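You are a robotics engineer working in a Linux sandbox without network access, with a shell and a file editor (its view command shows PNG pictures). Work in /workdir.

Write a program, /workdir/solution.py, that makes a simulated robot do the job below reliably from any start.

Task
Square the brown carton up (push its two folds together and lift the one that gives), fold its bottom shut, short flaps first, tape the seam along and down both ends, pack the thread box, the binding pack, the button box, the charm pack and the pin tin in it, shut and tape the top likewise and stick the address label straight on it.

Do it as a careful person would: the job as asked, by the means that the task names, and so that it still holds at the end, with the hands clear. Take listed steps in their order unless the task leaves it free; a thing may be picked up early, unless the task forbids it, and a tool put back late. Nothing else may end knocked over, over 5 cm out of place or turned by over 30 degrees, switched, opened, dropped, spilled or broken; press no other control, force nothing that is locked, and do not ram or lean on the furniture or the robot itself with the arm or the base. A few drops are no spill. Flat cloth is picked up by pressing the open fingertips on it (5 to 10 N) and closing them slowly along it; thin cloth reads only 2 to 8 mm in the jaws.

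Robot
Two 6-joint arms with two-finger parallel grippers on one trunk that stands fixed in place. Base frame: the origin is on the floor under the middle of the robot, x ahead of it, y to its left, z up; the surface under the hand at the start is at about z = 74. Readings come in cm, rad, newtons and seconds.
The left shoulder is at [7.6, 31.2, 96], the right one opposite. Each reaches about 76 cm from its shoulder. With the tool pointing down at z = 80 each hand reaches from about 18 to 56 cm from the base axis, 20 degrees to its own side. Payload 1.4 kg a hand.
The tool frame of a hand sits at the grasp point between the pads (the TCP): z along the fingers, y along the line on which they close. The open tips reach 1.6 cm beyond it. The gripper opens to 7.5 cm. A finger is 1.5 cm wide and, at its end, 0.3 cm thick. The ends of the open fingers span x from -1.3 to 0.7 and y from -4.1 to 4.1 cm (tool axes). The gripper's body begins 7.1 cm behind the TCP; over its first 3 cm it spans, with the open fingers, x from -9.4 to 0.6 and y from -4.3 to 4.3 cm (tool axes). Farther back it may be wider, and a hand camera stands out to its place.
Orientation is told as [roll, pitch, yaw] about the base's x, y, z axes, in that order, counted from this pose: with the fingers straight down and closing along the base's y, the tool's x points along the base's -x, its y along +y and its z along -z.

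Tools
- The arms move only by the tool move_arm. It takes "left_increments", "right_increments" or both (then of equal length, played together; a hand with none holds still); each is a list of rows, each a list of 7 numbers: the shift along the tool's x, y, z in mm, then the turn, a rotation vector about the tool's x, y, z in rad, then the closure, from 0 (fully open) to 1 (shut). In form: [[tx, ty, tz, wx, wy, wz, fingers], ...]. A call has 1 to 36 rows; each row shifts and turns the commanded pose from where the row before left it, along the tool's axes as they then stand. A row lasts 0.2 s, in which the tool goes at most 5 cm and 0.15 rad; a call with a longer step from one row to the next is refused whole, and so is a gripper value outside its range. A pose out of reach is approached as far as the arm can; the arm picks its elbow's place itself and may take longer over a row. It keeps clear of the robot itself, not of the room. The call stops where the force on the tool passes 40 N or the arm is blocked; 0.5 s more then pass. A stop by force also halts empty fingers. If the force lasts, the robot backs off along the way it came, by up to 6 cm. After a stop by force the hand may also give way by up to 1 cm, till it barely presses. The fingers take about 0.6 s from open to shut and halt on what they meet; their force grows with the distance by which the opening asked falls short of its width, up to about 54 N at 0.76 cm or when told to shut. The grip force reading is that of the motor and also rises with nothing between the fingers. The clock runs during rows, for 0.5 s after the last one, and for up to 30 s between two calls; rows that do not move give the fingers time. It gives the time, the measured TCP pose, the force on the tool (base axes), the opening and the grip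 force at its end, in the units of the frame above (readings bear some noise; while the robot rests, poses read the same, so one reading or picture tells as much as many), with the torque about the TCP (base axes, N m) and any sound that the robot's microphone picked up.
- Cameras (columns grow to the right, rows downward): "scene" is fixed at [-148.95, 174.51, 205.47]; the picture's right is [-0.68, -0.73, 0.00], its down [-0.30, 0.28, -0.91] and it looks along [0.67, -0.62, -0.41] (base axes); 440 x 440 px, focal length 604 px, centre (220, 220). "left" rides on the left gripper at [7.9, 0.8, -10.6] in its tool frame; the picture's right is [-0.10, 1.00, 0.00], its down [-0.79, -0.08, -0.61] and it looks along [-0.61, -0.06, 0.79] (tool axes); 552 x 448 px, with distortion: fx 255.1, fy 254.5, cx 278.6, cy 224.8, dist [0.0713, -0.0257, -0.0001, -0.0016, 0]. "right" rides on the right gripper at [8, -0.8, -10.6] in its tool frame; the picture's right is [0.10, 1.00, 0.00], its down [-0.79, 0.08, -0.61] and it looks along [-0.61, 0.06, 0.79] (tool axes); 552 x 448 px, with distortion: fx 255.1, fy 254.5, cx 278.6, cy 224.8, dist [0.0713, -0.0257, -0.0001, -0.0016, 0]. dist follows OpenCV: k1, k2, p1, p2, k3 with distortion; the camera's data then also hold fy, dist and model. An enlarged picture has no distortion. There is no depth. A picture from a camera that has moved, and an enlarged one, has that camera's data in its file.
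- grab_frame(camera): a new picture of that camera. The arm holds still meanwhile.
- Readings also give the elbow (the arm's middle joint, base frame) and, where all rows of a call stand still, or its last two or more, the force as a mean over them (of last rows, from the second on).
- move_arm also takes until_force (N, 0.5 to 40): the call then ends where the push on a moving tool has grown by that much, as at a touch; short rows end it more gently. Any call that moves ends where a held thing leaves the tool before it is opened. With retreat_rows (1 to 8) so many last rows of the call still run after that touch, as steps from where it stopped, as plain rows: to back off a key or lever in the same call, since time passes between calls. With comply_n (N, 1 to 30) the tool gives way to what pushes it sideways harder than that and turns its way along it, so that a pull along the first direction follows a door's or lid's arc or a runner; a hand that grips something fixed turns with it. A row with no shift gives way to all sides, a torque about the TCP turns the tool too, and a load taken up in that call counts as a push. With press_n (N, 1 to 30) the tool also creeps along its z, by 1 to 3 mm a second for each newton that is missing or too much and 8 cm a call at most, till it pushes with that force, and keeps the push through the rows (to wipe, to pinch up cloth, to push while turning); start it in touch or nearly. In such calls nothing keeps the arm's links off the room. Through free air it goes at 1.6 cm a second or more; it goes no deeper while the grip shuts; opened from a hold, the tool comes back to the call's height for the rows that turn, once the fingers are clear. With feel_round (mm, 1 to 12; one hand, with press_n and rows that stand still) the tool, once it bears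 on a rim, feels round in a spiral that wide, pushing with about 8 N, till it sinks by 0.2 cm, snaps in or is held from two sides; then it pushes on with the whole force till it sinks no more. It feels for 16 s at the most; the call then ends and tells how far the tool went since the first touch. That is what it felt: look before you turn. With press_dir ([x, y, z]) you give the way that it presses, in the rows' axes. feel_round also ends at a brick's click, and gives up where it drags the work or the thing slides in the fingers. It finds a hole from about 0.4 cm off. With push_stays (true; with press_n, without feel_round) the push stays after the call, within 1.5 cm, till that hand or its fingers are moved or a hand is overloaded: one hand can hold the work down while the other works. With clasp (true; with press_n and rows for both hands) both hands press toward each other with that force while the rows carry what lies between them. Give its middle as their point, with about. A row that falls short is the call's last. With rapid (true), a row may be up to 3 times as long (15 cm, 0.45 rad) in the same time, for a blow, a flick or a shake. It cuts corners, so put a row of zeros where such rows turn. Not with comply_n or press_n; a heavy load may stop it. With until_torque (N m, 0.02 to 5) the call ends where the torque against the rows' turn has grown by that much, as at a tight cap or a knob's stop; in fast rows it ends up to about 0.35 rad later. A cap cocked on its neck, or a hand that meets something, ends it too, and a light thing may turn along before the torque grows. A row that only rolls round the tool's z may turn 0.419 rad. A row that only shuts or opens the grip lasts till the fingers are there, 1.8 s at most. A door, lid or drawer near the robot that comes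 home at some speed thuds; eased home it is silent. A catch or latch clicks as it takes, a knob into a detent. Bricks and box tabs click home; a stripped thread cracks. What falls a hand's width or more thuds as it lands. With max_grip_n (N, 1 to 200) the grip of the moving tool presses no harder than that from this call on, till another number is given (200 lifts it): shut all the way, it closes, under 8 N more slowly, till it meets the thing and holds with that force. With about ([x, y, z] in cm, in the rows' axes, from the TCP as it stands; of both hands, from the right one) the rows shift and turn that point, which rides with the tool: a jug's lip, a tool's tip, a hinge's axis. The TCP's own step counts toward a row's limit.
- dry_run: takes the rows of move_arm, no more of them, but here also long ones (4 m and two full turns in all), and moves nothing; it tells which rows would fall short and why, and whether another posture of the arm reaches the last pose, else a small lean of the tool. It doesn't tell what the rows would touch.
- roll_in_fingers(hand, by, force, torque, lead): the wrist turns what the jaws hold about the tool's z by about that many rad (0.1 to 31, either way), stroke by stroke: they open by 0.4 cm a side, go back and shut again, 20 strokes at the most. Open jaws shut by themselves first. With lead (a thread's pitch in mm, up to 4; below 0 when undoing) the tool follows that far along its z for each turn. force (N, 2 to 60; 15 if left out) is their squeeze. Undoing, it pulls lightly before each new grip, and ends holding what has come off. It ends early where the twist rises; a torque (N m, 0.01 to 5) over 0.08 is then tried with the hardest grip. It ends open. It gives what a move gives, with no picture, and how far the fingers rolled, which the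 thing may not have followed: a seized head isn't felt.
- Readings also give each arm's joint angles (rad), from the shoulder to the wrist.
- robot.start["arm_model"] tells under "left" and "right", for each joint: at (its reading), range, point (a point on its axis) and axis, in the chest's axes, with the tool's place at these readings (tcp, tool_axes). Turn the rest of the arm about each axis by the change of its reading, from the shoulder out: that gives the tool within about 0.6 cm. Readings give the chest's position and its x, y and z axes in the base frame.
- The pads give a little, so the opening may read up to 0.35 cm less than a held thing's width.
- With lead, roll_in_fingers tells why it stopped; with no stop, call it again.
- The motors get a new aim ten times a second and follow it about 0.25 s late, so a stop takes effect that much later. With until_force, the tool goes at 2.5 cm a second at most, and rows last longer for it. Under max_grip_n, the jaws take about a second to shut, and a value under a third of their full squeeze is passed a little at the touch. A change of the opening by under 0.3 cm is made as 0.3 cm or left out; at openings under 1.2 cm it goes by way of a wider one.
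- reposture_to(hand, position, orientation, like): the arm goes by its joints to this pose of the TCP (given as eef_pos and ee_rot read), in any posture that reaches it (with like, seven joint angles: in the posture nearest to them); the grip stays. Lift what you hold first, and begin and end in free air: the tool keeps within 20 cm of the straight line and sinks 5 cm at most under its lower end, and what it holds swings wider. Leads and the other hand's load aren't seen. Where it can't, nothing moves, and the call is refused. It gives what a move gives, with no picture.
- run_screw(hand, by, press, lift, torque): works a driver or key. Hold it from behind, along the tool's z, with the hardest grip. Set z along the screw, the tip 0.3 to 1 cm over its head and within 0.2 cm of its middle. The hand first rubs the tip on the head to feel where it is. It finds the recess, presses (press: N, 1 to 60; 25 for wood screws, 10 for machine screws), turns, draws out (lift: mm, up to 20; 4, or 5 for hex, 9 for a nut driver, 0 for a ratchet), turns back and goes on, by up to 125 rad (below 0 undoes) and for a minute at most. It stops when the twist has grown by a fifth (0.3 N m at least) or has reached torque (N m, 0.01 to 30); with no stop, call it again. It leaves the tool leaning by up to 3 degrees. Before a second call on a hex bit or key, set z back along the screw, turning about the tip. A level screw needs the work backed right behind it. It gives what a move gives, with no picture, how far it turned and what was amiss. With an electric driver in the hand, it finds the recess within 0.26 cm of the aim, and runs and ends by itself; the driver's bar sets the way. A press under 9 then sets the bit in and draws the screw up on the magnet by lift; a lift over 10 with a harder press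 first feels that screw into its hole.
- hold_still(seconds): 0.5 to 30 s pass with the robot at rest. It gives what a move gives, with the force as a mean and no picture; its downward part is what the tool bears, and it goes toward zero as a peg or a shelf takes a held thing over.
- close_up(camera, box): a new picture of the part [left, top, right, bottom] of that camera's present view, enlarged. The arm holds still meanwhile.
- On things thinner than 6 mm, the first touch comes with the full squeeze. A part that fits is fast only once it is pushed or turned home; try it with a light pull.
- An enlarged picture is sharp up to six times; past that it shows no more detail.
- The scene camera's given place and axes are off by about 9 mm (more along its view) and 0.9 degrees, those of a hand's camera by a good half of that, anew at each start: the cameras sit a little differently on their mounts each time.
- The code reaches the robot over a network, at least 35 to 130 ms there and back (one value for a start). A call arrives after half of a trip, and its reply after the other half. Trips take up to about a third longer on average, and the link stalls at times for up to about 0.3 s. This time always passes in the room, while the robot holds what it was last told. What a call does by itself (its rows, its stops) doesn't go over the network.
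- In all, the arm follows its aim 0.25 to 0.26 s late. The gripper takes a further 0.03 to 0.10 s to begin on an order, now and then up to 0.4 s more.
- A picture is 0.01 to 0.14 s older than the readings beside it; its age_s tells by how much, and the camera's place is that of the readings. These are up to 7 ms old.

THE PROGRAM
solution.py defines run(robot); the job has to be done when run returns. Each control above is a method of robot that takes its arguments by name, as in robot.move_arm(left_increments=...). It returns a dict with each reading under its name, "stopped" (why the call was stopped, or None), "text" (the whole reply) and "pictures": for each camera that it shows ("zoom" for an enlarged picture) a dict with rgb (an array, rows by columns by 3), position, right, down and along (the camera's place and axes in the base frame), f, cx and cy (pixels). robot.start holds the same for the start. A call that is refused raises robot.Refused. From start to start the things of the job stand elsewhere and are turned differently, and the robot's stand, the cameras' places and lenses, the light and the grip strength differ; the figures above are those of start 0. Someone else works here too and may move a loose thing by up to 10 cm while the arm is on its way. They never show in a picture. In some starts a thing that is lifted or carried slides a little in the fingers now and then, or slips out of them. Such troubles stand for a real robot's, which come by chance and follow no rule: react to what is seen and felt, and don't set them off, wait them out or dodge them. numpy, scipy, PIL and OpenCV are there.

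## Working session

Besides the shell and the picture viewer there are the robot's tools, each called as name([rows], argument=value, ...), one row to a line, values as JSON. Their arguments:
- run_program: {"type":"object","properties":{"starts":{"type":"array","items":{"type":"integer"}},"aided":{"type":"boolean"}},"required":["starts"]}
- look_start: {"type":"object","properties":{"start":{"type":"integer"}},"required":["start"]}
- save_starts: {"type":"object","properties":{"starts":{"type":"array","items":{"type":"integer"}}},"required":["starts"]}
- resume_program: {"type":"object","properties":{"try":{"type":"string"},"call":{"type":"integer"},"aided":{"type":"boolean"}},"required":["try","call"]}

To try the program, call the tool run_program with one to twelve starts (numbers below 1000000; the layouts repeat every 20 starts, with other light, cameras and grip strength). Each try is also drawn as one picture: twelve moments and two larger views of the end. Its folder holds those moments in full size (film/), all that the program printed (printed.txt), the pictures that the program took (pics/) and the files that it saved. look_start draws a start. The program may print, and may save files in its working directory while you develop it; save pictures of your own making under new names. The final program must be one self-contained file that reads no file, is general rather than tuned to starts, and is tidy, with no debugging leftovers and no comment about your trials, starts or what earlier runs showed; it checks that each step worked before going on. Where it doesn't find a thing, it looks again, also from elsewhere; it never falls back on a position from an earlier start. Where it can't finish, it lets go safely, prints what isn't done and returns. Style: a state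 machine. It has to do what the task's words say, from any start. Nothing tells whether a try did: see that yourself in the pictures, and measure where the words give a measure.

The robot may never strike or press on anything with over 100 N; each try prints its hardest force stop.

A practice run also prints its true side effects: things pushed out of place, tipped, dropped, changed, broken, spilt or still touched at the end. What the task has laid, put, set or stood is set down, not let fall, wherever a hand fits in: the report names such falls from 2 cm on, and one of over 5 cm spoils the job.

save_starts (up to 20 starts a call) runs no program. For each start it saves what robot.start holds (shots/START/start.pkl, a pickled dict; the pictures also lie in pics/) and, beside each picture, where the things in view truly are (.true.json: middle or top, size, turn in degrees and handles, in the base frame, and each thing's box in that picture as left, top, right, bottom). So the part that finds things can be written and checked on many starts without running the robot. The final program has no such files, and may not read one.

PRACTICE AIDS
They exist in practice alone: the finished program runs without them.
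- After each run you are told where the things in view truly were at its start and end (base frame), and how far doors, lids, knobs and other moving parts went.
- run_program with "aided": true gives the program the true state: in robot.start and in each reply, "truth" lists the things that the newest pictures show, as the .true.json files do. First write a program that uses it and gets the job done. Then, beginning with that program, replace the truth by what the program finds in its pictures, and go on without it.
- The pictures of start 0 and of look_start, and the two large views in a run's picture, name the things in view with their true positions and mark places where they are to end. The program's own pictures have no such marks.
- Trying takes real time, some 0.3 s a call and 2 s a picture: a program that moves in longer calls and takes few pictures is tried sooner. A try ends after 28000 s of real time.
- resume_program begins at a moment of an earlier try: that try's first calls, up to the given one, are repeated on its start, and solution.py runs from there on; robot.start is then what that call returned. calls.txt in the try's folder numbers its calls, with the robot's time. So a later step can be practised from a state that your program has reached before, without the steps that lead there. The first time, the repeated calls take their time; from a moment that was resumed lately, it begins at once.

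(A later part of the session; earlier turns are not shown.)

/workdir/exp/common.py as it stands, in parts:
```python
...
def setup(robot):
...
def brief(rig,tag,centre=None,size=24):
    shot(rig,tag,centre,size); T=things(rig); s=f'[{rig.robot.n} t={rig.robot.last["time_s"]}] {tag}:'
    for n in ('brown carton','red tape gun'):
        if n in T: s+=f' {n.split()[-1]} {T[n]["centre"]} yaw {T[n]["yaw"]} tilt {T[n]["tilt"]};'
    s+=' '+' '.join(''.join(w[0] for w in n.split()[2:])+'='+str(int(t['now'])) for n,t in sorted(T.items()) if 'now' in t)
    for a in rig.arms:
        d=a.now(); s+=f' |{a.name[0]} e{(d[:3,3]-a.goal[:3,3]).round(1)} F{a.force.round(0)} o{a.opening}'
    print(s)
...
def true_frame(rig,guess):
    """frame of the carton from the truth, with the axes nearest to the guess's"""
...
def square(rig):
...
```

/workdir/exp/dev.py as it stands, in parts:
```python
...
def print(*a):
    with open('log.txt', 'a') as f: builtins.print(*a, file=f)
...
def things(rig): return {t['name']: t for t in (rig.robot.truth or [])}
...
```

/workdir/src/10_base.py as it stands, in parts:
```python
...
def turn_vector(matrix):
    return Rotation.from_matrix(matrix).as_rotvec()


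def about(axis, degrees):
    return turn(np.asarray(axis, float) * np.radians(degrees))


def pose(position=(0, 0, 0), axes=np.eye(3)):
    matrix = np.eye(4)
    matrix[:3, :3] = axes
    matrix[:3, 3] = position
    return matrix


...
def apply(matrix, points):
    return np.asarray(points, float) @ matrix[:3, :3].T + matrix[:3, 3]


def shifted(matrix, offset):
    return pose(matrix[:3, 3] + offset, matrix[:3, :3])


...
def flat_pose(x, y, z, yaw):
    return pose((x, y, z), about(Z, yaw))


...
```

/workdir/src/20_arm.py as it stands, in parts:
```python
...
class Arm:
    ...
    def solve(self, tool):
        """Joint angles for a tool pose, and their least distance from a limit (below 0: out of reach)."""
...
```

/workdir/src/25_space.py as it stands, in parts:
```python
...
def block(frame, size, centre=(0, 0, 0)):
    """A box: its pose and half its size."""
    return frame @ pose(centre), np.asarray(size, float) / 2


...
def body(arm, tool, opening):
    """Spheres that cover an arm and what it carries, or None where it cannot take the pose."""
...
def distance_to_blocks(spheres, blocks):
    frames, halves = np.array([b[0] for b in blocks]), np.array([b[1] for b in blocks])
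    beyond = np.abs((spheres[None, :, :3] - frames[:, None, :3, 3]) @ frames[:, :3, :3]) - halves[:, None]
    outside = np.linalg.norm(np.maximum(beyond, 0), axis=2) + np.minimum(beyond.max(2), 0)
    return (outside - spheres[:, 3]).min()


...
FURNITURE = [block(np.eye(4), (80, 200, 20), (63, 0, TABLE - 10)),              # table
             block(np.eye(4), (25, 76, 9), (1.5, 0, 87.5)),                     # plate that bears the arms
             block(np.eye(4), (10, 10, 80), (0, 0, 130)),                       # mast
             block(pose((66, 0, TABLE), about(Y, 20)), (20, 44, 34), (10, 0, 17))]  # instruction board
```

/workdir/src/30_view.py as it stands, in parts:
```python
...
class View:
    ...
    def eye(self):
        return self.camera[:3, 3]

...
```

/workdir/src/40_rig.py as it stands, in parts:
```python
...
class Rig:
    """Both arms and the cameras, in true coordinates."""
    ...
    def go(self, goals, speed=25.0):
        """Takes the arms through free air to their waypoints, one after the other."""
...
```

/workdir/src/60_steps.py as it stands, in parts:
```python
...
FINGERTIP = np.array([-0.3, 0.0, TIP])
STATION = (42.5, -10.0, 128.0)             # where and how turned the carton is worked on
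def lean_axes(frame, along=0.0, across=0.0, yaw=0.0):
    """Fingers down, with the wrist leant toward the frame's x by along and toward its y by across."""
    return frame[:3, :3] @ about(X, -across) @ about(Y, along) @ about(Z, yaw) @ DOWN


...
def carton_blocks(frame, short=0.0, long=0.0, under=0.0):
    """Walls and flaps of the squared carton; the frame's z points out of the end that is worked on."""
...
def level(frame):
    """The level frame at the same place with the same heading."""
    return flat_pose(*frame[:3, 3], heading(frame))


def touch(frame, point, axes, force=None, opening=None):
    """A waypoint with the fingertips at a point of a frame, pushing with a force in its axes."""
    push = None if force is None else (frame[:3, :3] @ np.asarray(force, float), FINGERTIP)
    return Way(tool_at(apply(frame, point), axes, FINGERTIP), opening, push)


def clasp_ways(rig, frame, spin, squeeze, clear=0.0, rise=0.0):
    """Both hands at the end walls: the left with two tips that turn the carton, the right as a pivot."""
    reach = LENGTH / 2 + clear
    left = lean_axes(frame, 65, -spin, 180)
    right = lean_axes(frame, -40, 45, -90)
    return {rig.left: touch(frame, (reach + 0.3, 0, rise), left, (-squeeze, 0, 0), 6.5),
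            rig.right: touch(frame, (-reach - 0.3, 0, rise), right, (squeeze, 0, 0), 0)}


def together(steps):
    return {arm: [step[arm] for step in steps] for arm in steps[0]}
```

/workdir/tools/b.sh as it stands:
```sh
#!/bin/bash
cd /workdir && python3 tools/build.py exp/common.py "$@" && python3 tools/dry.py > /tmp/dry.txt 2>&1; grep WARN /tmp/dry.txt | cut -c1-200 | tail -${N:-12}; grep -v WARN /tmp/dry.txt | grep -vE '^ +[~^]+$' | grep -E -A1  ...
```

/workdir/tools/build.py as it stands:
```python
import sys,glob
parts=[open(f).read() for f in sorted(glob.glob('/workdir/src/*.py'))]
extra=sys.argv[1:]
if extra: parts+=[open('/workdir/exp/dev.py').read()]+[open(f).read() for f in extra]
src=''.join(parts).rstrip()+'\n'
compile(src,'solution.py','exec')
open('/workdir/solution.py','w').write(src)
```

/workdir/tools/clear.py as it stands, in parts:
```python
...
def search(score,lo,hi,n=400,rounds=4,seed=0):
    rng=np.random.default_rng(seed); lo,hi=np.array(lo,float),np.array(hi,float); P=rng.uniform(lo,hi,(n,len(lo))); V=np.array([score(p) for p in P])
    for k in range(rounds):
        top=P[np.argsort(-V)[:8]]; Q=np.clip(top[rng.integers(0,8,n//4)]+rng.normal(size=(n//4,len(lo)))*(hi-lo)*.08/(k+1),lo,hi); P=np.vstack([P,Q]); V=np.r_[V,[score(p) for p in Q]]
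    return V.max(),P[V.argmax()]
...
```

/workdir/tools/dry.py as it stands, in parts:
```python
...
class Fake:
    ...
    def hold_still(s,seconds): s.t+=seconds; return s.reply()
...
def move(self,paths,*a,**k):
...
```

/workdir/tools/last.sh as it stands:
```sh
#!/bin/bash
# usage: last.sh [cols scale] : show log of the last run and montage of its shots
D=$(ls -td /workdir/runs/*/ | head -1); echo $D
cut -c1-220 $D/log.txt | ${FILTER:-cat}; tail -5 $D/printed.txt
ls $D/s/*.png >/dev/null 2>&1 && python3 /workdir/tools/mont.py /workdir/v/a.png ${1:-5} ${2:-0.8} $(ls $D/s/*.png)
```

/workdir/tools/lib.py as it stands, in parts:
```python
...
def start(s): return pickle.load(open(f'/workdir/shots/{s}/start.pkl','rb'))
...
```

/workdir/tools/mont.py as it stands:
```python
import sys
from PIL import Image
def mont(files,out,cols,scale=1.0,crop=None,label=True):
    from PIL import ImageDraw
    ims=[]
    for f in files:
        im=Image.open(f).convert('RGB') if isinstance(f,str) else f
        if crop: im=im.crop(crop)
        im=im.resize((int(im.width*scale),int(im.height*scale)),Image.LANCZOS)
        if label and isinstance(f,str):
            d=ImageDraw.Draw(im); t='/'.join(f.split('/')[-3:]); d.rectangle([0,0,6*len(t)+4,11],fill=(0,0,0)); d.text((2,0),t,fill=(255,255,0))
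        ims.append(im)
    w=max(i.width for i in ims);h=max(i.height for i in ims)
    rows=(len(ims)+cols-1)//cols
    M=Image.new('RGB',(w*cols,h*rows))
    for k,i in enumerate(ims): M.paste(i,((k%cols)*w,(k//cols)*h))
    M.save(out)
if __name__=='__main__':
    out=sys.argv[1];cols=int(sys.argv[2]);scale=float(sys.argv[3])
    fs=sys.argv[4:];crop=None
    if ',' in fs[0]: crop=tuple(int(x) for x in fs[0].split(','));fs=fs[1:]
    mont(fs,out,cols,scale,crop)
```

View /workdir/v/a.png

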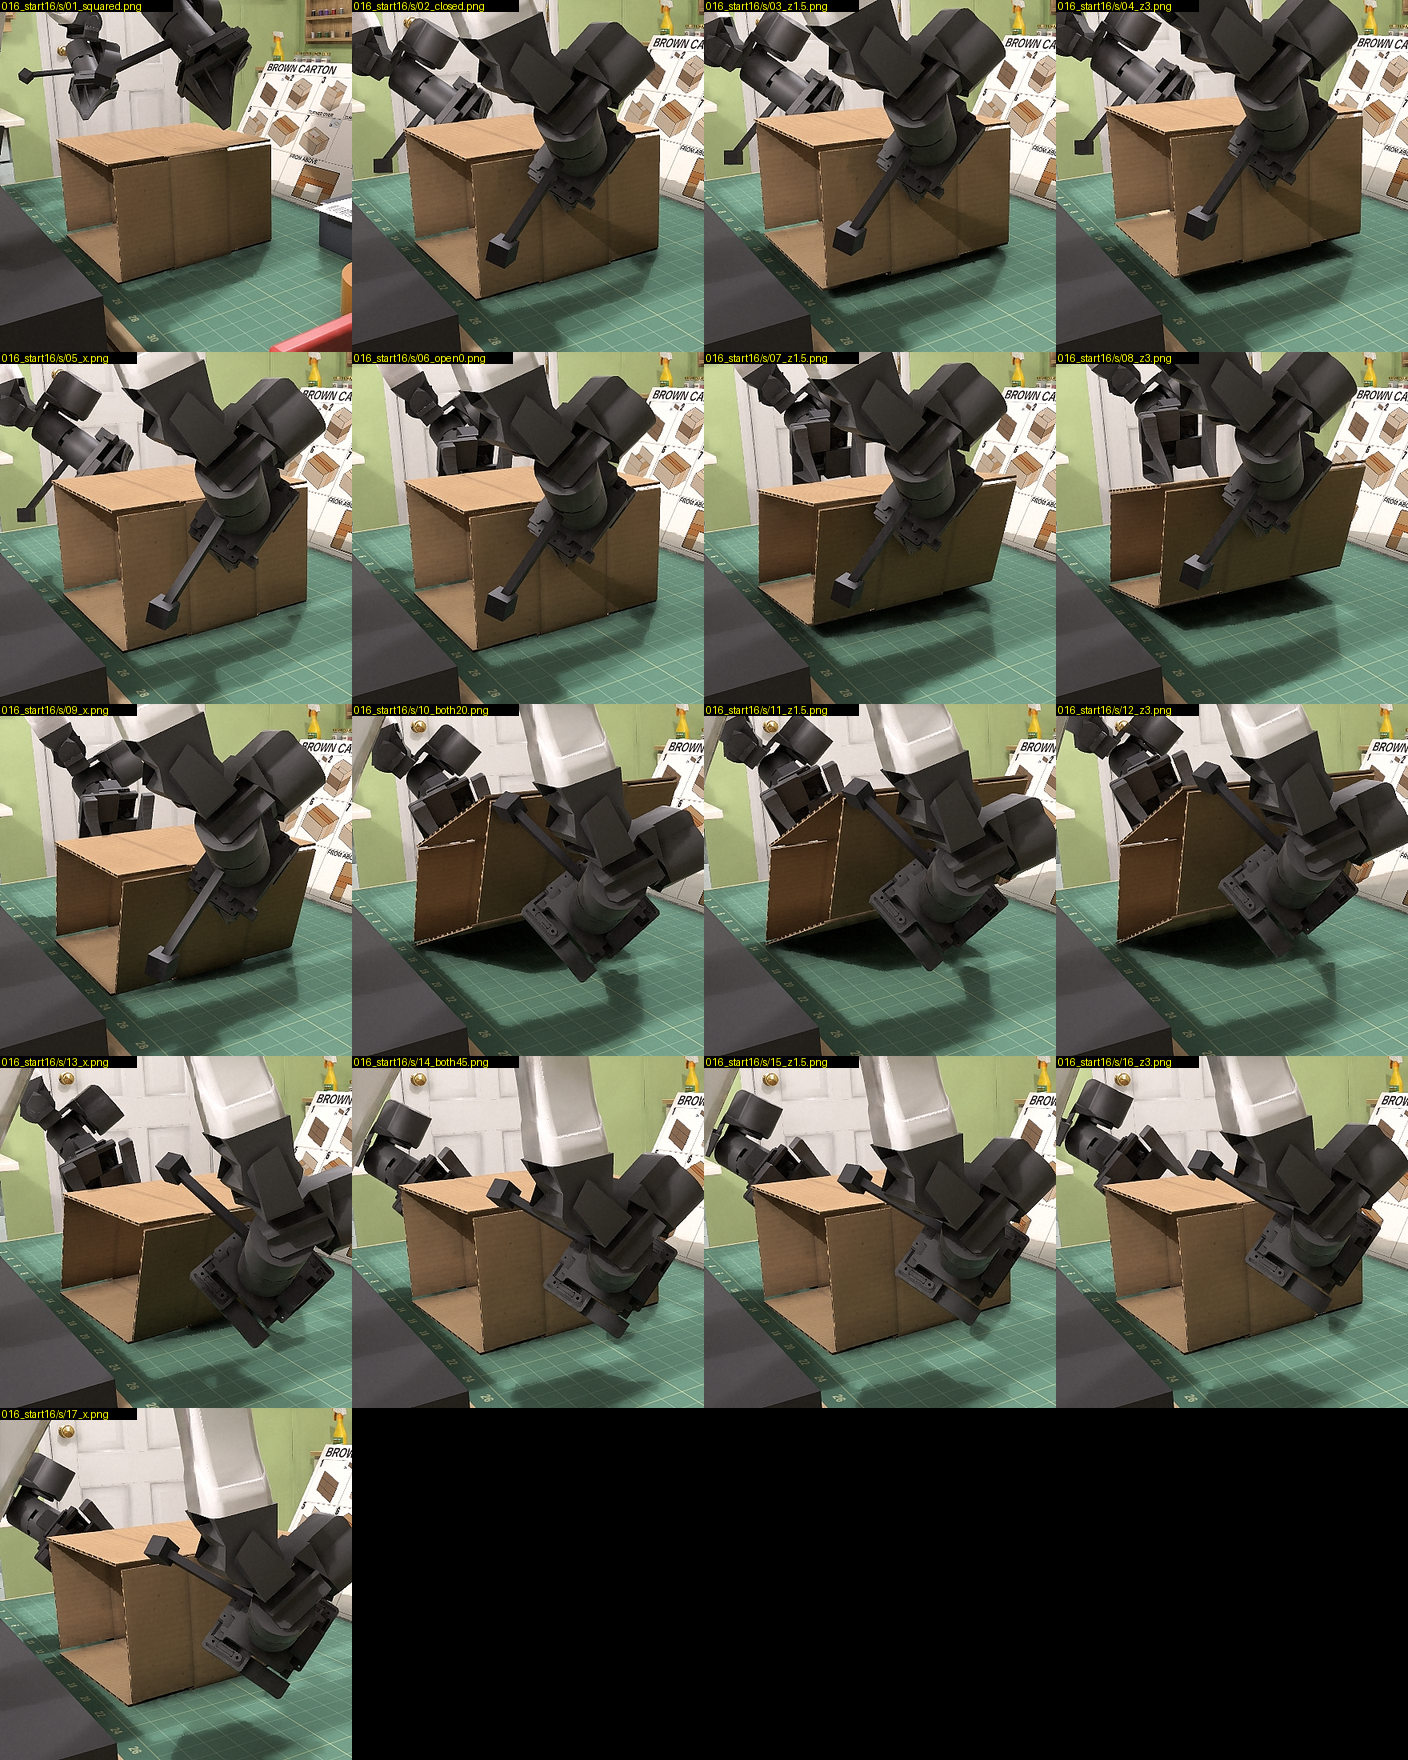

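```bash
cd /workdir; cat tools/dry.py; cat > exp/e11.py <<'EOF'
def spin_of(rig,K0,K): return np.degrees(turn_vector(K0[:3,:3].T@K[:3,:3]))
def run(robot):
    rig=setup(robot);L,R=rig.arms
    square(rig); brief(rig,'squared',(40,-10,84),28)
    K=pose((39.5,-8.5,82.4),np.array([Y,-Z,-X]).T)
    K0=K=true_frame(rig,K); a=level(K); a[2,3]=82.4; rig.things['carton']=carton_blocks(K)
    def at(f,clear=0,z=0,w=3.8,ac=45,yaw=-90,head=0):
        fr=a@pose((0,0,0),about(Z,head))
        return {arm:touch(fr,(arm.side*(12.1+clear),w,z),lean_axes(fr,45*arm.side,ac,yaw),(-arm.side*f,0,0),0) for arm in rig.arms}
    rig.go(at(0,2.5)); del rig.things['carton']
    rig.move(together([at(0),at(9)]),speed=5); brief(rig,'clasp',a[:3,3],28)
    for z,w,ac in((3,3,45),(6,2,45),(9,1,45),(12,0,45),(12,0,30),(12,0,15)):
        rig.move(at(9,0,z,w,ac),speed=5,rest=2); brief(rig,f'z{z}_{ac}',a[:3,3]+4*Z,28); K=true_frame(rig,K); print('   spin',spin_of(rig,K0,K),K[:3,3])
    rig.move(at(9,0,8.3,0,15),speed=4,rest=2); brief(rig,'down',a[:3,3]+4*Z,28); K=true_frame(rig,K); print('   spin',spin_of(rig,K0,K),K[:3,3])
    rig.move(together([at(0,0,8.3,0,15),at(0,2.5,8.3,0,15)]),speed=4,rest=2); brief(rig,'free',a[:3,3]+4*Z,28); K=true_frame(rig,K); print('   spin',spin_of(rig,K0,K),K[:3,3])
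    rig.robot.hold_still(seconds=8); brief(rig,'later',a[:3,3]+4*Z,28)
EOF
tools/b.sh exp/e11.py
```

```text
"""kinematics-only run of solution.py"""
import pickle,sys,os,numpy as np
os.makedirs('/tmp/dry',exist_ok=True); os.chdir('/tmp/dry')
if os.path.exists('log.txt'): os.remove('log.txt')
G={'DRY':True}; exec(compile(open('/workdir/solution.py').read(),'solution.py','exec'),G); G['DRY']=True
from scipy.spatial.transform import Rotation
class Fake:
    class Refused(Exception): pass
    def __init__(s):
        s.start=pickle.load(open('/workdir/shots/16/start.pkl','rb')); s.arms={n:G['Arm'](n,s.start) for n in('left','right')}
        s.cmd={n:a.read for n,a in s.arms.items()}; s.op={n:7.5 for n in s.arms}; s.t=0; s.worst={}
    def reply(s):
        r={'text':'','stopped':None,'time_s':round(s.t,1),'pictures':{}}
        for n,a in s.arms.items():
            q,m=a.solve(s.cmd[n]); r[n+'_joint angles']=np.insert(q,2,0); r[n+'_eef_pos']=s.cmd[n][:3,3]
            r[n+'_ee_rot']=Rotation.from_matrix(s.cmd[n][:3,:3]@G['DOWN']).as_euler('xyz'); r[n+'_opening']=s.op[n]; r[n+'_wrist_force']=[0,0,0]; r[n+'_grasp_force']=0; r[n+'_torque']=[0,0,0]
        return r
    def move_arm(s,**k):
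        for n in s.arms:
            for row in k.get(n+'_increments',[]):
                s.cmd[n]=s.cmd[n]@G['pose'](np.array(row[:3])/10,G['turn'](row[3:6])); s.op[n]=7.5*(1-row[6])
        s.t+=0.5+0.2*max(len(k.get(n+'_increments',[])) for n in s.arms); return s.reply()
    def hold_still(s,seconds): s.t+=seconds; return s.reply()
rows0=G['Rig'].rows; SEEN={}
def rows(self,arm,ways,counts):
    r=rows0(self,arm,ways,counts); SEEN[arm.name]=r[1]; return r
G['Rig'].rows=rows; move0=G['Rig'].move
def move(self,paths,*a,**k):
    SEEN.clear(); before={x.name:(None,x.goal,None,x.closure) for x in self.arms}; r=move0(self,paths,*a,**k); n=max(len(v) for v in SEEN.values()); w={}
    room={**{k:v for k,v in self.things.items() if k!='carton'},'plate':G['FURNITURE'][1:3],'board':G['FURNITURE'][3:]}
    for i in range(n):
        S={}
        for x in self.arms:
            st=SEEN[x.name][i] if x.name in SEEN else before[x.name]; S[x.name]=G['body'](x,st[1],7.5*(1-st[3])); m=x.solve(st[1])[1]
            if x.name in SEEN:
                w[x.name+' reach']=min(w.get(x.name+' reach',9),m*10)
                if S[x.name] is not None:
                    for key,b in room.items(): w[x.name+' '+key]=min(w.get(x.name+' '+key,9),G['distance_to_blocks'](S[x.name],b))
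                    if 'carton' in self.things:
                        T=S[x.name]; T=T[np.linalg.norm(T[:,:3]-st[1][:3,3],axis=1)>5.5]; w[x.name+' carton']=min(w.get(x.name+' carton',9),G['distance_to_blocks'](T,self.things['carton'])+.4)
        if all(v is not None for v in S.values()): w['arms']=min(w.get('arms',9),G['distance_between'](S['left'],S['right'])-.5)
    bad={k:round(float(v),1) for k,v in w.items() if v<0.6}
    if bad:
        import traceback; print('WARN',[(f.name,f.lineno) for f in traceback.extract_stack()[:-1] if f.filename=='solution.py'][-2:],bad)
    return r
G['Rig'].move=move
f=Fake(); G['run'](f); print('dry ok, t=%.0f'%f.t)
WARN [('run', 811), ('square', 797)] {'left items': -0.0}
WARN [('run', 811), ('square', 802)] {'left items': -0.0}
WARN [('run', 811), ('square', 803)] {'left items': -0.0}
dry ok, t=76
```

run_program(starts=[16], aided=true)

```text
start 16: the program ran to its end; ended at 85 s after 52 calls; force stops 0; side effects: none; picture: runs/018_start16/film.png
truly, at the start (base frame, cm): brown carton middle [39.5, -8.5, 74.2], turned -90.0 degrees; thread box middle [56.0, 25.0, 76.1], turned -90.0 degrees; brown carton inside top [35.0, -8.5, 82.3], turned -90.0 degrees; binding pack middle [47.0, 25.0, 75.6], turned -90.0 degrees; button box middle [38.0, 26.0, 75.9], turned -90.0 degrees; charm pack middle [53.0, 14.3, 75.8], turned -90.0 degrees; pin tin middle [41.0, 14.5, 75.7], turned -90.0 degrees; address label middle [59.9, -31.0, 81.5], turned -90.0 degrees; brown carton front bottom flap middle [30.4, -8.5, 74.2], turned to 0.0 degrees (shut 90.0, open 0.0); brown carton left bottom flap middle [30.8, -5.0, 74.8], turned to 0.0 degrees (shut 90.0, open 0.0); brown carton left wall middle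 [39.5, -5.0, 74.8], turned to 2.0 degrees (shut 90.0, open 0.0); brown carton back bottom flap middle [30.4, -24.5, 75.1], turned to 0.0 degrees (shut 90.0, open 0.0); order board middle [47.0, 20.5, 74.3], turned -90.0 degrees; brown carton back wall middle [39.5, -24.5, 75.1], turned to 178.0 degrees (shut 90.0, open 0.0); brown carton right bottom flap middle [30.8, -28.0, 74.5], turned to -0.0 degrees (shut 90.0, open 0.0); brown carton right wall middle [39.5, -28.0, 74.5], turned to 2.0 degrees (shut 90.0, open 0.0)
truly, at the end (base frame, cm): brown carton middle [30.1, -8.3, 87.1], turned -95.0 degrees; thread box middle [56.0, 25.0, 76.1], turned -90.0 degrees; binding pack middle [47.0, 25.0, 75.6], turned -90.0 degrees; button box middle [38.0, 26.0, 75.9], turned -90.0 degrees; charm pack middle [53.0, 14.3, 75.8], turned -90.0 degrees; pin tin middle [41.0, 14.5, 75.7], turned -90.0 degrees; address label middle [59.9, -31.0, 81.5], turned -90.0 degrees; brown carton left wall middle [39.3, 3.6, 87.1], turned to 96.9 degrees (shut 90.0, open 0.0); brown carton left bottom flap middle [39.3, 3.6, 95.9], turned to 0.0 degrees (shut 90.0, open 0.0); brown carton right bottom flap middle [37.2, -19.6, 95.9], turned to 1.5 degrees (shut 90.0, open 0.0); brown carton right wall middle [37.3, -19.7, 87.1], turned to 96.9 degrees (shut 90.0, open 0.0); brown carton left top flap middle [39.3, 3.6, 78.4], turned to -0.0 degrees (shut 90.0, open 0.0); brown carton right top flap middle [37.2, -19.7, 78.4], turned to -0.0 degrees (shut 90.0, open 0.0); brown carton back wall middle [46.5, -7.9, 87.1], turned to 83.1 degrees (shut 90.0, open 0.0); brown carton back bottom flap middle [46.5, -7.9, 96.3], turned to 0.0 degrees (shut 90.0, open 0.0); brown carton front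 bottom flap middle [30.1, -8.3, 96.3], turned to 0.0 degrees (shut 90.0, open 0.0)
truly, parts that move: brown carton front bottom flap turns from 90 (shut) to 0 (open) degrees: 0 at the start, 0 to 0.1 on the way, 0 at the end; brown carton left bottom flap turns from 90 (shut) to 0 (open) degrees: 0 at the start, 0 to 0 on the way, 0 at the end; brown carton left wall turns from 90 (shut) to 0 (open) degrees: 2 at the start, 2 to 96.9 on the way, 96.9 at the end; brown carton back bottom flap turns from 90 (shut) to 0 (open) degrees: 0 at the start, 0 to 0 on the way, 0 at the end; brown carton back wall turns from 90 (shut) to 0 (open) degrees: 178 at the start, 45 to 178 on the way, 83.1 at the end; brown carton right bottom flap turns from 90 (shut) to 0 (open) degrees: -0 at the start, -0 to 1.6 on the way, 1.5 at the end; brown carton right wall turns from 90 (shut) to 0 (open) degrees: 2 at the start, 2 to 135 on the way, 96.9 at the end; brown carton right top flap turns from 90 (shut) to 0 (open) degrees: -0 at the start, -0 to -0 on the way, -0 at the end
```

```bash
cd /workdir; tools/last.sh 4 0.8
```

```text
/workdir/runs/018_start16/
cal [np.int64(7), np.int64(6)] [-0.    3.45  3.01] [array([-0.14, -0.96, -0.13, -1.78, -0.52, -4.61]), array([-0.64, -0.36, -0.78, -1.08, -2.83,  0.2 ])]
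[30 t=46.3] squared: carton [39.6, -7.9, 74.2] yaw -90.0 tilt 0; bbf=0 btf=0 bw=89 lw=90 rbf=0 rtf=0 rw=90 |l e[-0.1  0.  -0. ] F[-1.  1. -0.] o0.0 |r e[-0.   0.1 -0.5] F[-2. -2. -1.] o0.0
[34 t=59.5] clasp: carton [39.6, -7.9, 74.2] yaw -90.0 tilt 0; bbf=0 bw=90 lbf=0 ltf=0 lw=89 rbf=0 rtf=0 rw=89 |l e[-0.4 -0.4  0.3] F[-0.  7. -1.] o0.0 |r e[-0.3  0.6  0.2] F[ 0. -8.  2.] o0.0
[36 t=61.5] z3_45: carton [39.1, -8.3, 76.0] yaw -91.0 tilt 7; bbf=0 bw=86 lbf=0 ltf=0 lw=94 rbf=0 rtf=0 rw=94 |l e[-0.5 -0.3 -0.1] F[-0.  8. -2.] o0.0 |r e[-0.6  0.7  0.1] F[ 0. -7. -2.] o0.0
   spin [ 6.93  1.   -0.06] [40.09 -8.32 84.12]
[38 t=63.5] z6_45: carton [38.6, -8.4, 78.5] yaw -92.0 tilt 17; bbf=0 bw=84 lbf=0 ltf=0 lw=95 rbf=0 rtf=0 rw=95 |l e[-0.3 -0.3  0.2] F[-0.  7. -2.] o0.0 |r e[-0.7  0.6 -0.1] F[ 0. -7. -2.] o0.0
   spin [16.77  1.99 -0.29] [40.96 -8.48 86.33]
[40 t=65.4] z9_45: carton [37.5, -8.3, 81.3] yaw -92.0 tilt 29; bbf=0 fbf=0 lbf=0 ltf=0 lw=96 rbf=0 rtf=0 rw=96 |l e[-0.3 -0.4  0.2] F[-0.  7. -1.] o0.0 |r e[-0.8  0.5 -0.2] F[-0. -8. -2.] o0.0
   spin [29.2   1.96 -0.51] [41.49 -8.44 88.44]
[42 t=67.3] z12_45: carton [35.1, -8.3, 84.9] yaw -92.0 tilt 49; bbf=0 fbf=0 lbf=0 ltf=0 lw=96 rbf=1 rtf=0 rw=96 |l e[-0.5 -0.4  0.2] F[-0.  7. -2.] o0.0 |r e[-0.7  0.6 -0.1] F[-1. -7. -1.] o0.0
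   spin [49.37  1.87 -0.86] [41.3  -8.52 90.22]
[44 t=69.1] z12_30: carton [33.7, -8.3, 86.0] yaw -93.0 tilt 60; bbf=0 fbf=0 lbf=0 ltf=0 lw=96 rbf=1 rtf=0 rw=96 |l e[-0.2 -0.4  0.4] F[-1.  7. -1.] o0.0 |r e[-0.4  0.6  0.4] F[-2. -8. -1.] o0.0
   spin [59.64  2.72 -1.56] [40.74 -8.67 90.13]
[46 t=70.8] z12_15: carton [30.6, -8.2, 88.7] yaw -94.0 tilt 83; bbf=0 fbf=0 lbf=0 ltf=0 lw=96 rbf=1 rtf=0 rw=96 |l e[-0.2 -0.3  0.3] F[-1.  8. -1.] o0.0 |r e[-0.4  0.7  0.5] F[-3. -7. -1.] o0.0
   spin [82.88  3.28 -2.89] [38.69 -8.77 89.71]
[48 t=72.9] down: carton [30.1, -8.3, 87.1] yaw -95.0 tilt 90; bbf=0 fbf=0 lbf=0 ltf=0 lw=96 rbf=1 rtf=0 rw=96 |l e[ 0.  -0.4  0.8] F[0. 8. 3.] o0.0 |r e[0.1 0.7 1.3] F[ 0. -8.  4.] o0.0
   spin [90.03  3.92 -3.93] [38.24 -9.01 87.09]
[50 t=75.9] free: carton [30.1, -8.3, 87.1] yaw -95.0 tilt 90; bbf=0 bw=83 lbf=0 ltf=0 lw=96 rbf=1 rtf=0 rw=96 |l e[ 0.1  0.  -0.3] F[ 2. -1. -0.] o0.0 |r e[ 0.  -0.1  0.1] F[-2.  1.  0.] o0.0
   spin [90.03  3.92 -3.93] [38.24 -9.01 87.09]
[52 t=84.6] later: carton [30.1, -8.3, 87.1] yaw -95.0 tilt 90; bbf=0 bw=83 lbf=0 ltf=0 lw=96 rbf=1 rtf=0 rw=96 |l e[ 0.1  0.  -0.3] F[ 2. -1. -0.] o0.0 |r e[ 0.  -0.1  0.1] F[-2.  1.  0.] o0.0
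```

View /workdir/v/a.png

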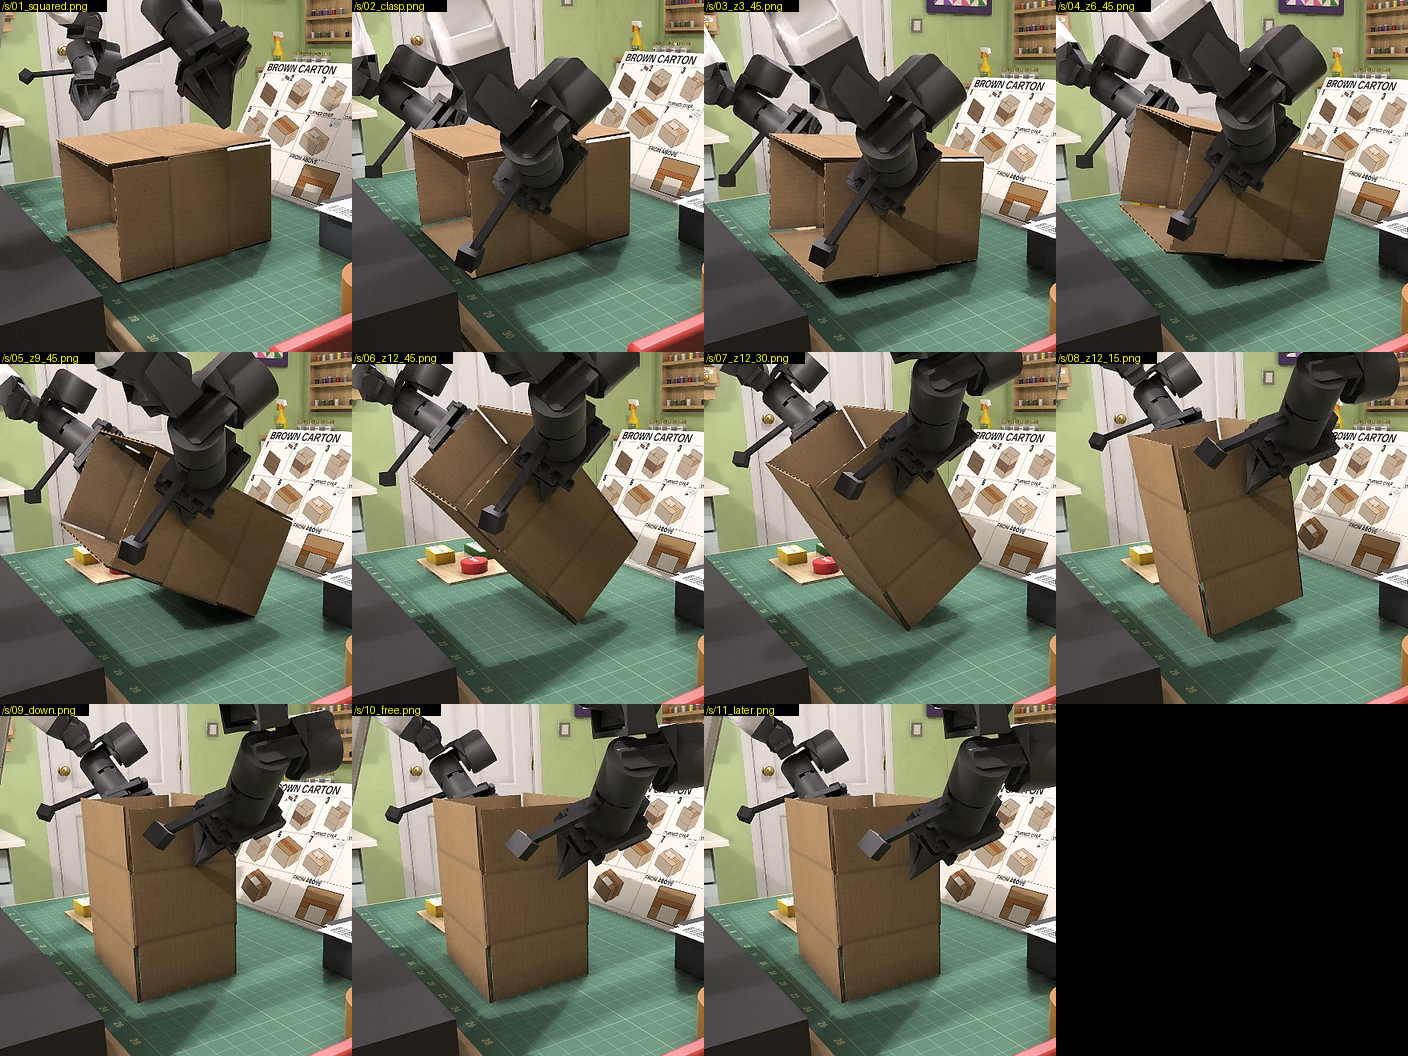

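```bash
cd /workdir; cat exp/e7.py; ls runs; ls runs/012*/h runs/013*/h runs/013*/s 2>/dev/null; ls v
```

```text
def eye_pose(arm,eye,axes): return tool_at(eye,axes,(8,-.8*-arm.side,-10.6))
def run(robot):
    rig=setup(robot);L,R=rig.arms
    rig.move({R:eye_pose(R,(48,-51,90),hand_axes(0,35,0))}); zoom(rig,R,'front',np.array([59,-50.5,79]),5)
    rig.move({R:eye_pose(R,(39,-48,99),hand_axes(0,5,0))}); zoom(rig,R,'all',np.array([45,-48,79]),14)
    rig.move({R:eye_pose(R,(36,-49,96),hand_axes(0,0,0))}); zoom(rig,R,'handle',np.array([36,-49,78]),8)
    ax=hand_axes(0,25,0); g=pose((39.3,-49.3,76.7),ax)
    rig.move({R:[Way(g@pose((0,0,-7)),4.5),g]},speed=10); brief(rig,'at',(42,-48,80),20)
    rig.grip({R:0}); brief(rig,'shut',(42,-48,80),20); print(rig.robot.last['right_grasp_force'])
    R.load=(3.0,apply(inverse(g),(46,-47.5,76.5)))
    rig.move({R:shifted(g,(0,0,12))},speed=6,rest=3); brief(rig,'up',(42,-48,88),20); print(rig.robot.last['text']); print(hands(rig))
    snap(rig,R,'held'); print(things(rig).get('red tape gun'))
    for k in range(3):
        rig.move({R:shifted(g,(0,0,12+3*(-1)**k))},speed=6,rest=3); print(rig.robot.last['right_mean force'] if 'right_mean force' in rig.robot.last else R.force, rig.robot.last['right_torque'],R.now()[:3,3]-R.goal[:3,3])
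    up=R.goal
    rig.move({R:pose((40,-36,100),about(Z,-35)@about(X,85)@ax)},speed=10,rest=3); brief(rig,'rolled',(42,-40,98),24); snap(rig,R,'rolled');print(things(rig).get('red tape gun'))
    rig.move({R:[up,shifted(g,(0,0,1))]},speed=10);  rig.move({R:g},speed=3); R.load=None; rig.move({R:g}); rig.grip({R:4.5}); rig.move({R:g@pose((0,0,-8))}); brief(rig,'back',(42,-48,80),20)
002_start16
003_start1
003_start12
003_start13
004_start16
005_start0
005_start16
005_start4
006_start12
007_start16
008_start16
009_start16
010_start16
011_start16
012_start16
013_start16
014_start19
015_start19
016_start16
017_start16
018_start16
runs/012_start16/h:
01_front.png
01_front_z.png
02_all.png
02_all_z.png
03_handle.png
03_handle_z.png
07_held.png
09_rolled.png

runs/013_start16/s:
01_squared.png
02_clasp.png
03_mid.png
04_turned.png
05_free.png
06_ready.png
07_sh30.png
08_sh90.png
09_sh140.png
10_off.png
a.png
b.png
```

```bash
cd /workdir; python3 tools/mont.py v/a.png 2 1.0 runs/012*/h/01_front_z.png runs/012*/h/02_all_z.png runs/012*/h/07_held.png runs/012*/h/09_rolled.png; cat tools/clear.py
```

```text
exec(open('/workdir/tools/lib.py').read())
_S=start(16); L,R=Arm('left',_S),Arm('right',_S)
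def seg(a,b,r,n): return np.c_[np.linspace(a,b,n),np.full(n,r)]
def hand_spheres(side,opening,tips=False):
    S=[]
    for sg in(-1,1):
        o=opening/2
        for f in ([0.0,0.15] if tips else [])+[0.3,0.5,0.75,1.0]:
            z=1.6-8.7*f; th=0.3+1.6*f
            for x in np.linspace(0.6,-1.3-7.0*f,2+int(3*f)): S.append((x-np.sign(x)*.15,sg*(o+th-.3),z,.3))
    for x in(-8,-4.4,-.8):
        for y in(-3,0,3): S.append((x,y,-8.5,1.45))
    S=np.array(S)
    return np.vstack([S,seg((-4.4,0,-12),(-4.4,0,-17),3.3,3),seg((-1,0,-13),(8,.8*side,-10.6),.6,4),[(8,.8*side,-10.6,1.8)]])
def spheres(arm,tool,opening=0,tips=False):
    q,m=arm.solve(tool); _,P,A=arm.chain(q); H=hand_spheres(arm.side,opening,tips); H=np.c_[apply(tool,H[:,:3]),H[:,3]]
    yaw=apply(tool,-WRIST_TO_TCP); dip=q[1]+q[2]+q[3]; az=-arm.side*q[0]; e=np.array([np.cos(az),np.sin(az),0]); d=e*np.sin(dip)+Z*np.cos(dip); n=-e*np.cos(dip)+Z*np.sin(dip)
    sh=arm.base+2*e; el=sh+UPPER_ARM*(e*np.sin(q[1])+Z*np.cos(q[1])); wp=yaw-WRIST*d
    return np.vstack([H,seg(yaw+4*n,yaw+6.5*n,3.2,2),seg(wp,wp+4*n+3*d,3.4,2),seg(el,wp,3.6,8),seg(sh,el,4,7)]),m
GUN=np.vstack([seg((-14.3,-1.75,.7),(-3,-1.75,.7),1.2,7),seg((-14.3,-1.75,-.7),(-3,-1.75,-.7),1.2,7)]+[[(3.6+4.4*np.cos(a),.9+4.4*np.sin(a),z,1) for a in np.arange(0,6.28,.5)] for z in(-1.9,1.9)]+[seg((-4,-2.7,-2.6),(11,-4.6,-2.6),.4,8),seg((14.15,-5.05,-1.7),(14.15,-5.05,1.7),1.2,3),seg((13,-2.6,-2.5),(13,-2.6,2.5),.05,3)])
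def gun_spheres(g): return np.c_[apply(g,GUN[:,:3]),GUN[:,3]]
def box(c,size,A=np.eye(3)): return (pose(c,A),np.array(size)/2)
def flap(K,out,up,angle,hinge_h,half,length):
    a=np.radians(angle); d=up*np.cos(a)-out*np.sin(a); h=out*half+up*hinge_h; t=np.cross(out,up)
    return (K@pose(h+4*d,np.array([d,t,np.cross(d,t)]).T),np.array([4,length/2,.175]))
def carton(K,short=(0,0),long=(0,0),under=0):
    B=[(K@pose(s*11.675*X),np.array([.175,8.35,5.05])) for s in(-1,1)]+[(K@pose(s*8.175*Y),np.array([11.85,.175,5.05])) for s in(-1,1)]
    B+=[flap(K,s*X,Z,a,4.7,11.675,15.6) for s,a in zip((-1,1),short) if a is not None]+[flap(K,s*Y,Z,a,5.1,8.175,22.8) for s,a in zip((-1,1),long) if a is not None]
    return B+[flap(K,s*X,-Z,under,4.7,11.675,15.6) for s in(-1,1)]+[flap(K,s*Y,-Z,under,5.1,8.175,22.8) for s in(-1,1)]
ROOM={'table':box((63,0,64),(80,200,20)),'plate':box((2,0,87.5),(26,76,9)),'pole':box((0,0,130),(10,10,80)),'feeder':box((62.5,-31,77.75),(14,14,7.5)),'board':box((76,0,90),(20,44,32)),'items':box((47,20.5,75.9),(24,24,3.8))}
def dist(S,boxes):
    best=1e9
    for T,h in boxes:
        d=np.abs((S[:,:3]-T[:3,3])@T[:3,:3])-h; v=np.linalg.norm(np.maximum(d,0),axis=1)+np.minimum(d.max(1),0)-S[:,3]; best=min(best,v.min())
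    return best
def apart(A,B): return (np.linalg.norm(A[:,None,:3]-B[None,:,:3],axis=2)-A[:,None,3]-B[None,:,3]).min()
def room(S,skip=()): return dist(S[:-7],[b for k,b in ROOM.items() if k not in skip])
def search(score,lo,hi,n=400,rounds=4,seed=0):
    rng=np.random.default_rng(seed); lo,hi=np.array(lo,float),np.array(hi,float); P=rng.uniform(lo,hi,(n,len(lo))); V=np.array([score(p) for p in P])
    for k in range(rounds):
        top=P[np.argsort(-V)[:8]]; Q=np.clip(top[rng.integers(0,8,n//4)]+rng.normal(size=(n//4,len(lo)))*(hi-lo)*.08/(k+1),lo,hi); P=np.vstack([P,Q]); V=np.r_[V,[score(p) for p in Q]]
    return V.max(),P[V.argmax()]
def gun_at(roller,t,phi):
    p=np.radians(phi); gx=-t*np.cos(p)-Z*np.sin(p); gy=-t*np.sin(p)+Z*np.cos(p)
    return tool_at(roller,np.array([gx,gy,np.cross(gx,gy)]).T,(14.15,-5.05,0))
TIPP=(-.3,0,1.6)
```

View /workdir/v/a.png

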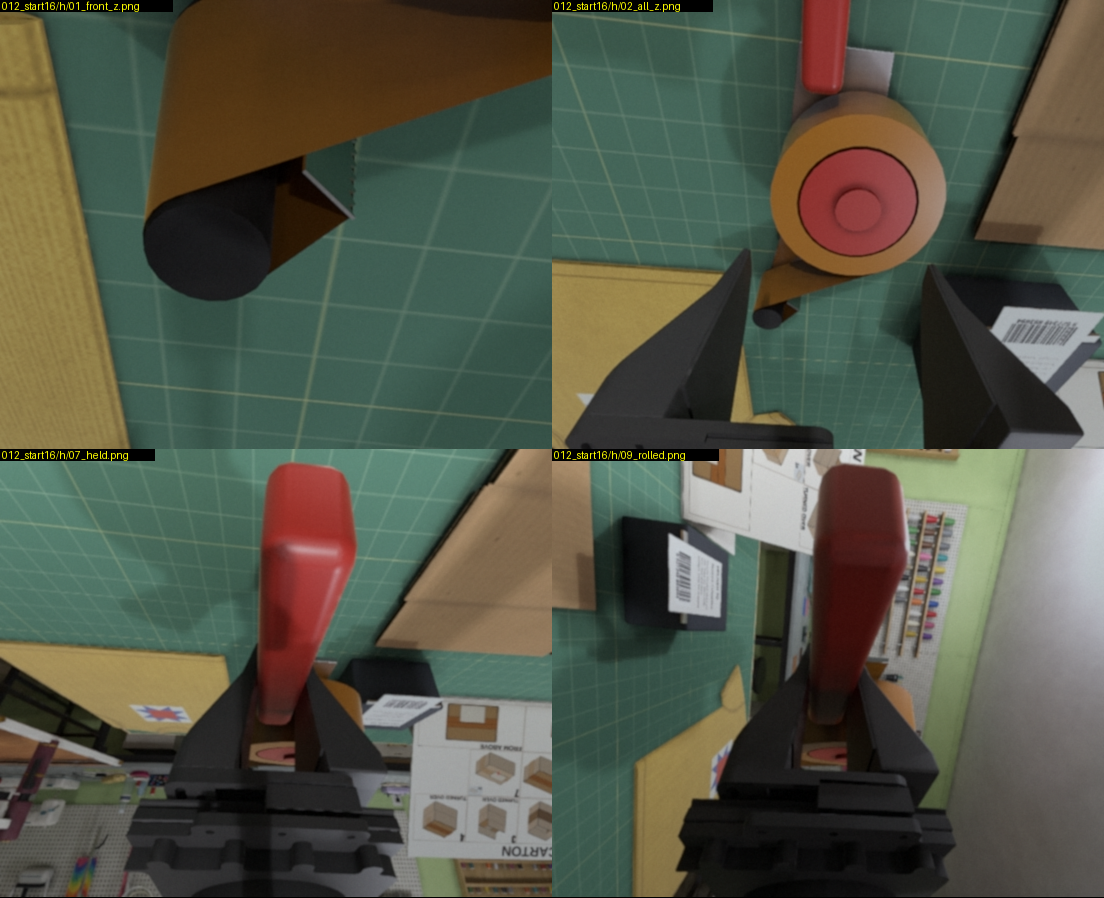

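```bash
cd /workdir; python3 - <<'EOF'
import re
s=open('src/60_steps.py').read()
i=s.index('def clasp_ways'); j=s.index('def together')
s=s[:i]+s[j:]
open('src/60_steps.py','w').write(s)
EOF
cat >> exp/common.py <<'EOF'
def flip(rig,a,b,peak,f=8,tag=''):
    """a, b: level frames whose origin is the middle of the clasp at the start and the end"""
    def at(fr,f,ac,clear=0):
        return {arm:touch(fr,(arm.side*(12.1+clear),0,0),lean_axes(fr,45*arm.side,ac,-90),(-arm.side*f,0,0),0) for arm in rig.arms}
    rig.go(at(a,0,45,2.5)); rig.things.pop('carton')
    rig.move(together([at(a,0,45),at(a,f,45)]),speed=5)
    top=a.copy(); top[2,3]=peak; top=top@pose((0,-3,0)); over=b.copy(); over[2,3]=peak
    rig.move(together([at(top,f,45),at(top,f,25),at(over,f,10)]),speed=7,spin=20,rest=2)
    if tag: brief(rig,tag,b[:3,3],28)
    rig.move(together([at(shifted(b,-.4*Z),f,10),at(b,0,10),at(b,0,10,2.5)]),speed=4)
def flip1(rig):
    K=true_frame(rig,pose((39.5,-8.5,82.4),np.array([Y,-Z,-X]).T)); a=level(K)@pose((0,3.3,0)); rig.things['carton']=carton_blocks(K)
    flip(rig,a,flat_pose(STATION[0],STATION[1],90.4,STATION[2]),93.7,tag='hang')
    return true_frame(rig,flat_pose(STATION[0],STATION[1],87.1,STATION[2]))
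EOF
cat > exp/s1.py <<'EOF'
exec(open('/workdir/tools/clear.py').read())
class FR: start=start(16)
rig=Rig(FR); L,R=rig.arms
rig.things={'feeder':[block(np.eye(4),(13,12,7.6),(62,-31,77.8))],'items':[block(np.eye(4),(23,20,3.7),(47,21,75.85))],'gun':[block(np.eye(4),(30.7,12.5,5.8),(44.9,-47,76.9))]}
ROOMB=FURNITURE+[b for v in rig.things.values() for b in v]
def flap_point(out,hinge,half,ang,r,side,off=.4):
    a=np.radians(ang); return out*(half-r*np.sin(a)+off*np.cos(a))+Z*(hinge+r*np.cos(a)+off*np.sin(a))+side
def check(arm,way,blocks,opening=0,near=2.2):
    S=body(arm,way.tool,opening)
    if S is None: return -3+arm.solve(way.tool)[1]*10,None
    tip=apply(way.tool,FINGERTIP); d=np.linalg.norm(S[:,:3]-tip,axis=1)
    T=S[d>near+opening/2]
    return min(arm.solve(way.tool)[1]*12,distance_to_blocks(S,ROOMB)/1.5,distance_to_blocks(T,blocks)*1.5),S
EOF
python3 - <<'EOF'
exec(open('/workdir/exp/s1.py').read())
np.set_printoptions(precision=1,suppress=True,linewidth=200)
STEPS=((0,6,1),(45,6,.7),(90,5,.3),(135,4.5,0))
for arm in (L,R):
    s=arm.side
    def score(p):
        worst=9
        for zc in(87.1,79.5):
            K=flat_pose(STATION[0],STATION[1],zc,STATION[2])
            for ang,r,sh in STEPS:
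                ax=lean_axes(K,s*(p[0]+sh*p[1]),p[2]+sh*p[5],p[3]); w=touch(K,flap_point(s*X,4.7,11.675,ang,r,p[4]*Y),ax)
                v,S=check(arm,w,carton_blocks(K,ang,0))
                if S is not None: v=min(v,(((S[:,:3]-K[:3,3])@K[:3,0])*s-S[:,3]).min()-.3)
                worst=min(worst,v)
        return worst
    for lo,hi in((-180,-60),(-60,60),(60,180)):
        v,p=search(score,(-10,0,-30,lo,-3,-20),(50,45,45,hi,3,30),n=200,rounds=5); print(arm.name,round(v,2),p)
EOF
```

```text
left 1.09 [  11.5   36.2   11.7 -100.9    2.    -2.8]
left 0.42 [ 15.6  28.5  42.5 -59.8  -0.7  10.5]
left 1.32 [  9.7  24.4 -12.8  89.8  -2.5 -10.7]
right -4.0 [  42.6    0.    16.6 -172.4    1.9   29.6]
right -3.38 [15.2  4.1 39.9  5.7 -2.3 26.4]
right -3.55 [40.6  0.  24.8 91.8  2.1  8.9]
```

```bash
cd /workdir; python3 - <<'EOF'
exec(open('/workdir/exp/s1.py').read())
np.set_printoptions(precision=1,suppress=True,linewidth=200)
K=flat_pose(STATION[0],STATION[1],87.1,STATION[2])
for ang,r in((0,6),(0,4.5),(45,5),(90,5),(135,4.5)):
  print(ang,r)
  for ac in(0,15,30,45,60):
    print('  ',ac,[round(R.solve(touch(K,flap_point(-X,4.7,11.675,ang,r,0*Y),lean_axes(K,al,ac,-15)).tool)[1],2).item() for al in(-45,-30,-15,0,15)])
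w=touch(K,flap_point(-X,4.7,11.675,0,6,0*Y),lean_axes(K,-20,25,-15)); print(R.solve(w.tool),R.limits.T)
EOF
```

```text
0 6
   0 [-0.74, -0.58, -0.46, -0.18, 0.07]
   15 [-0.65, -0.29, 0.09, 0.33, 0.49]
   30 [-0.34, -0.0, 0.22, 0.38, 0.5]
   45 [-0.48, -0.05, 0.23, 0.4, 0.52]
   60 [-0.67, -0.04, 0.3, 0.47, 0.57]
0 4.5
   0 [-0.71, -0.55, -0.43, -0.08, 0.14]
   15 [-0.62, -0.18, 0.16, 0.39, 0.49]
   30 [-0.31, -0.0, 0.22, 0.38, 0.5]
   45 [-0.48, -0.05, 0.23, 0.4, 0.52]
   60 [-0.67, -0.04, 0.3, 0.47, 0.57]
45 5
   0 [-0.68, -0.53, -0.23, 0.01, 0.17]
   15 [-0.43, 0.0, 0.26, 0.45, 0.58]
   30 [-0.21, 0.1, 0.31, 0.46, 0.58]
   45 [-0.35, 0.06, 0.32, 0.48, 0.6]
   60 [-0.49, 0.1, 0.39, 0.54, 0.6]
90 5
   0 [-0.61, -0.26, 0.0, 0.17, 0.3]
   15 [-0.15, 0.2, 0.38, 0.51, 0.62]
   30 [-0.16, 0.15, 0.36, 0.51, 0.63]
   45 [-0.28, 0.12, 0.37, 0.52, 0.64]
   60 [-0.39, 0.17, 0.43, 0.54, 0.52]
135 4.5
   0 [-0.56, -0.15, 0.11, 0.29, 0.42]
   15 [-0.09, 0.16, 0.34, 0.47, 0.59]
   30 [-0.21, 0.1, 0.32, 0.47, 0.59]
   45 [-0.34, 0.07, 0.33, 0.49, 0.6]
   60 [-0.48, 0.11, 0.39, 0.51, 0.48]
(array([ 0.1,  0.5,  1.2,  1.3,  1. , -1.9]), np.float64(0.16465822989544154)) [[-2.6 -1.5  0.  -1.5  0.  -2.1]
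 [ 3.   2.1  3.1  1.5  3.1  2.1]]
```

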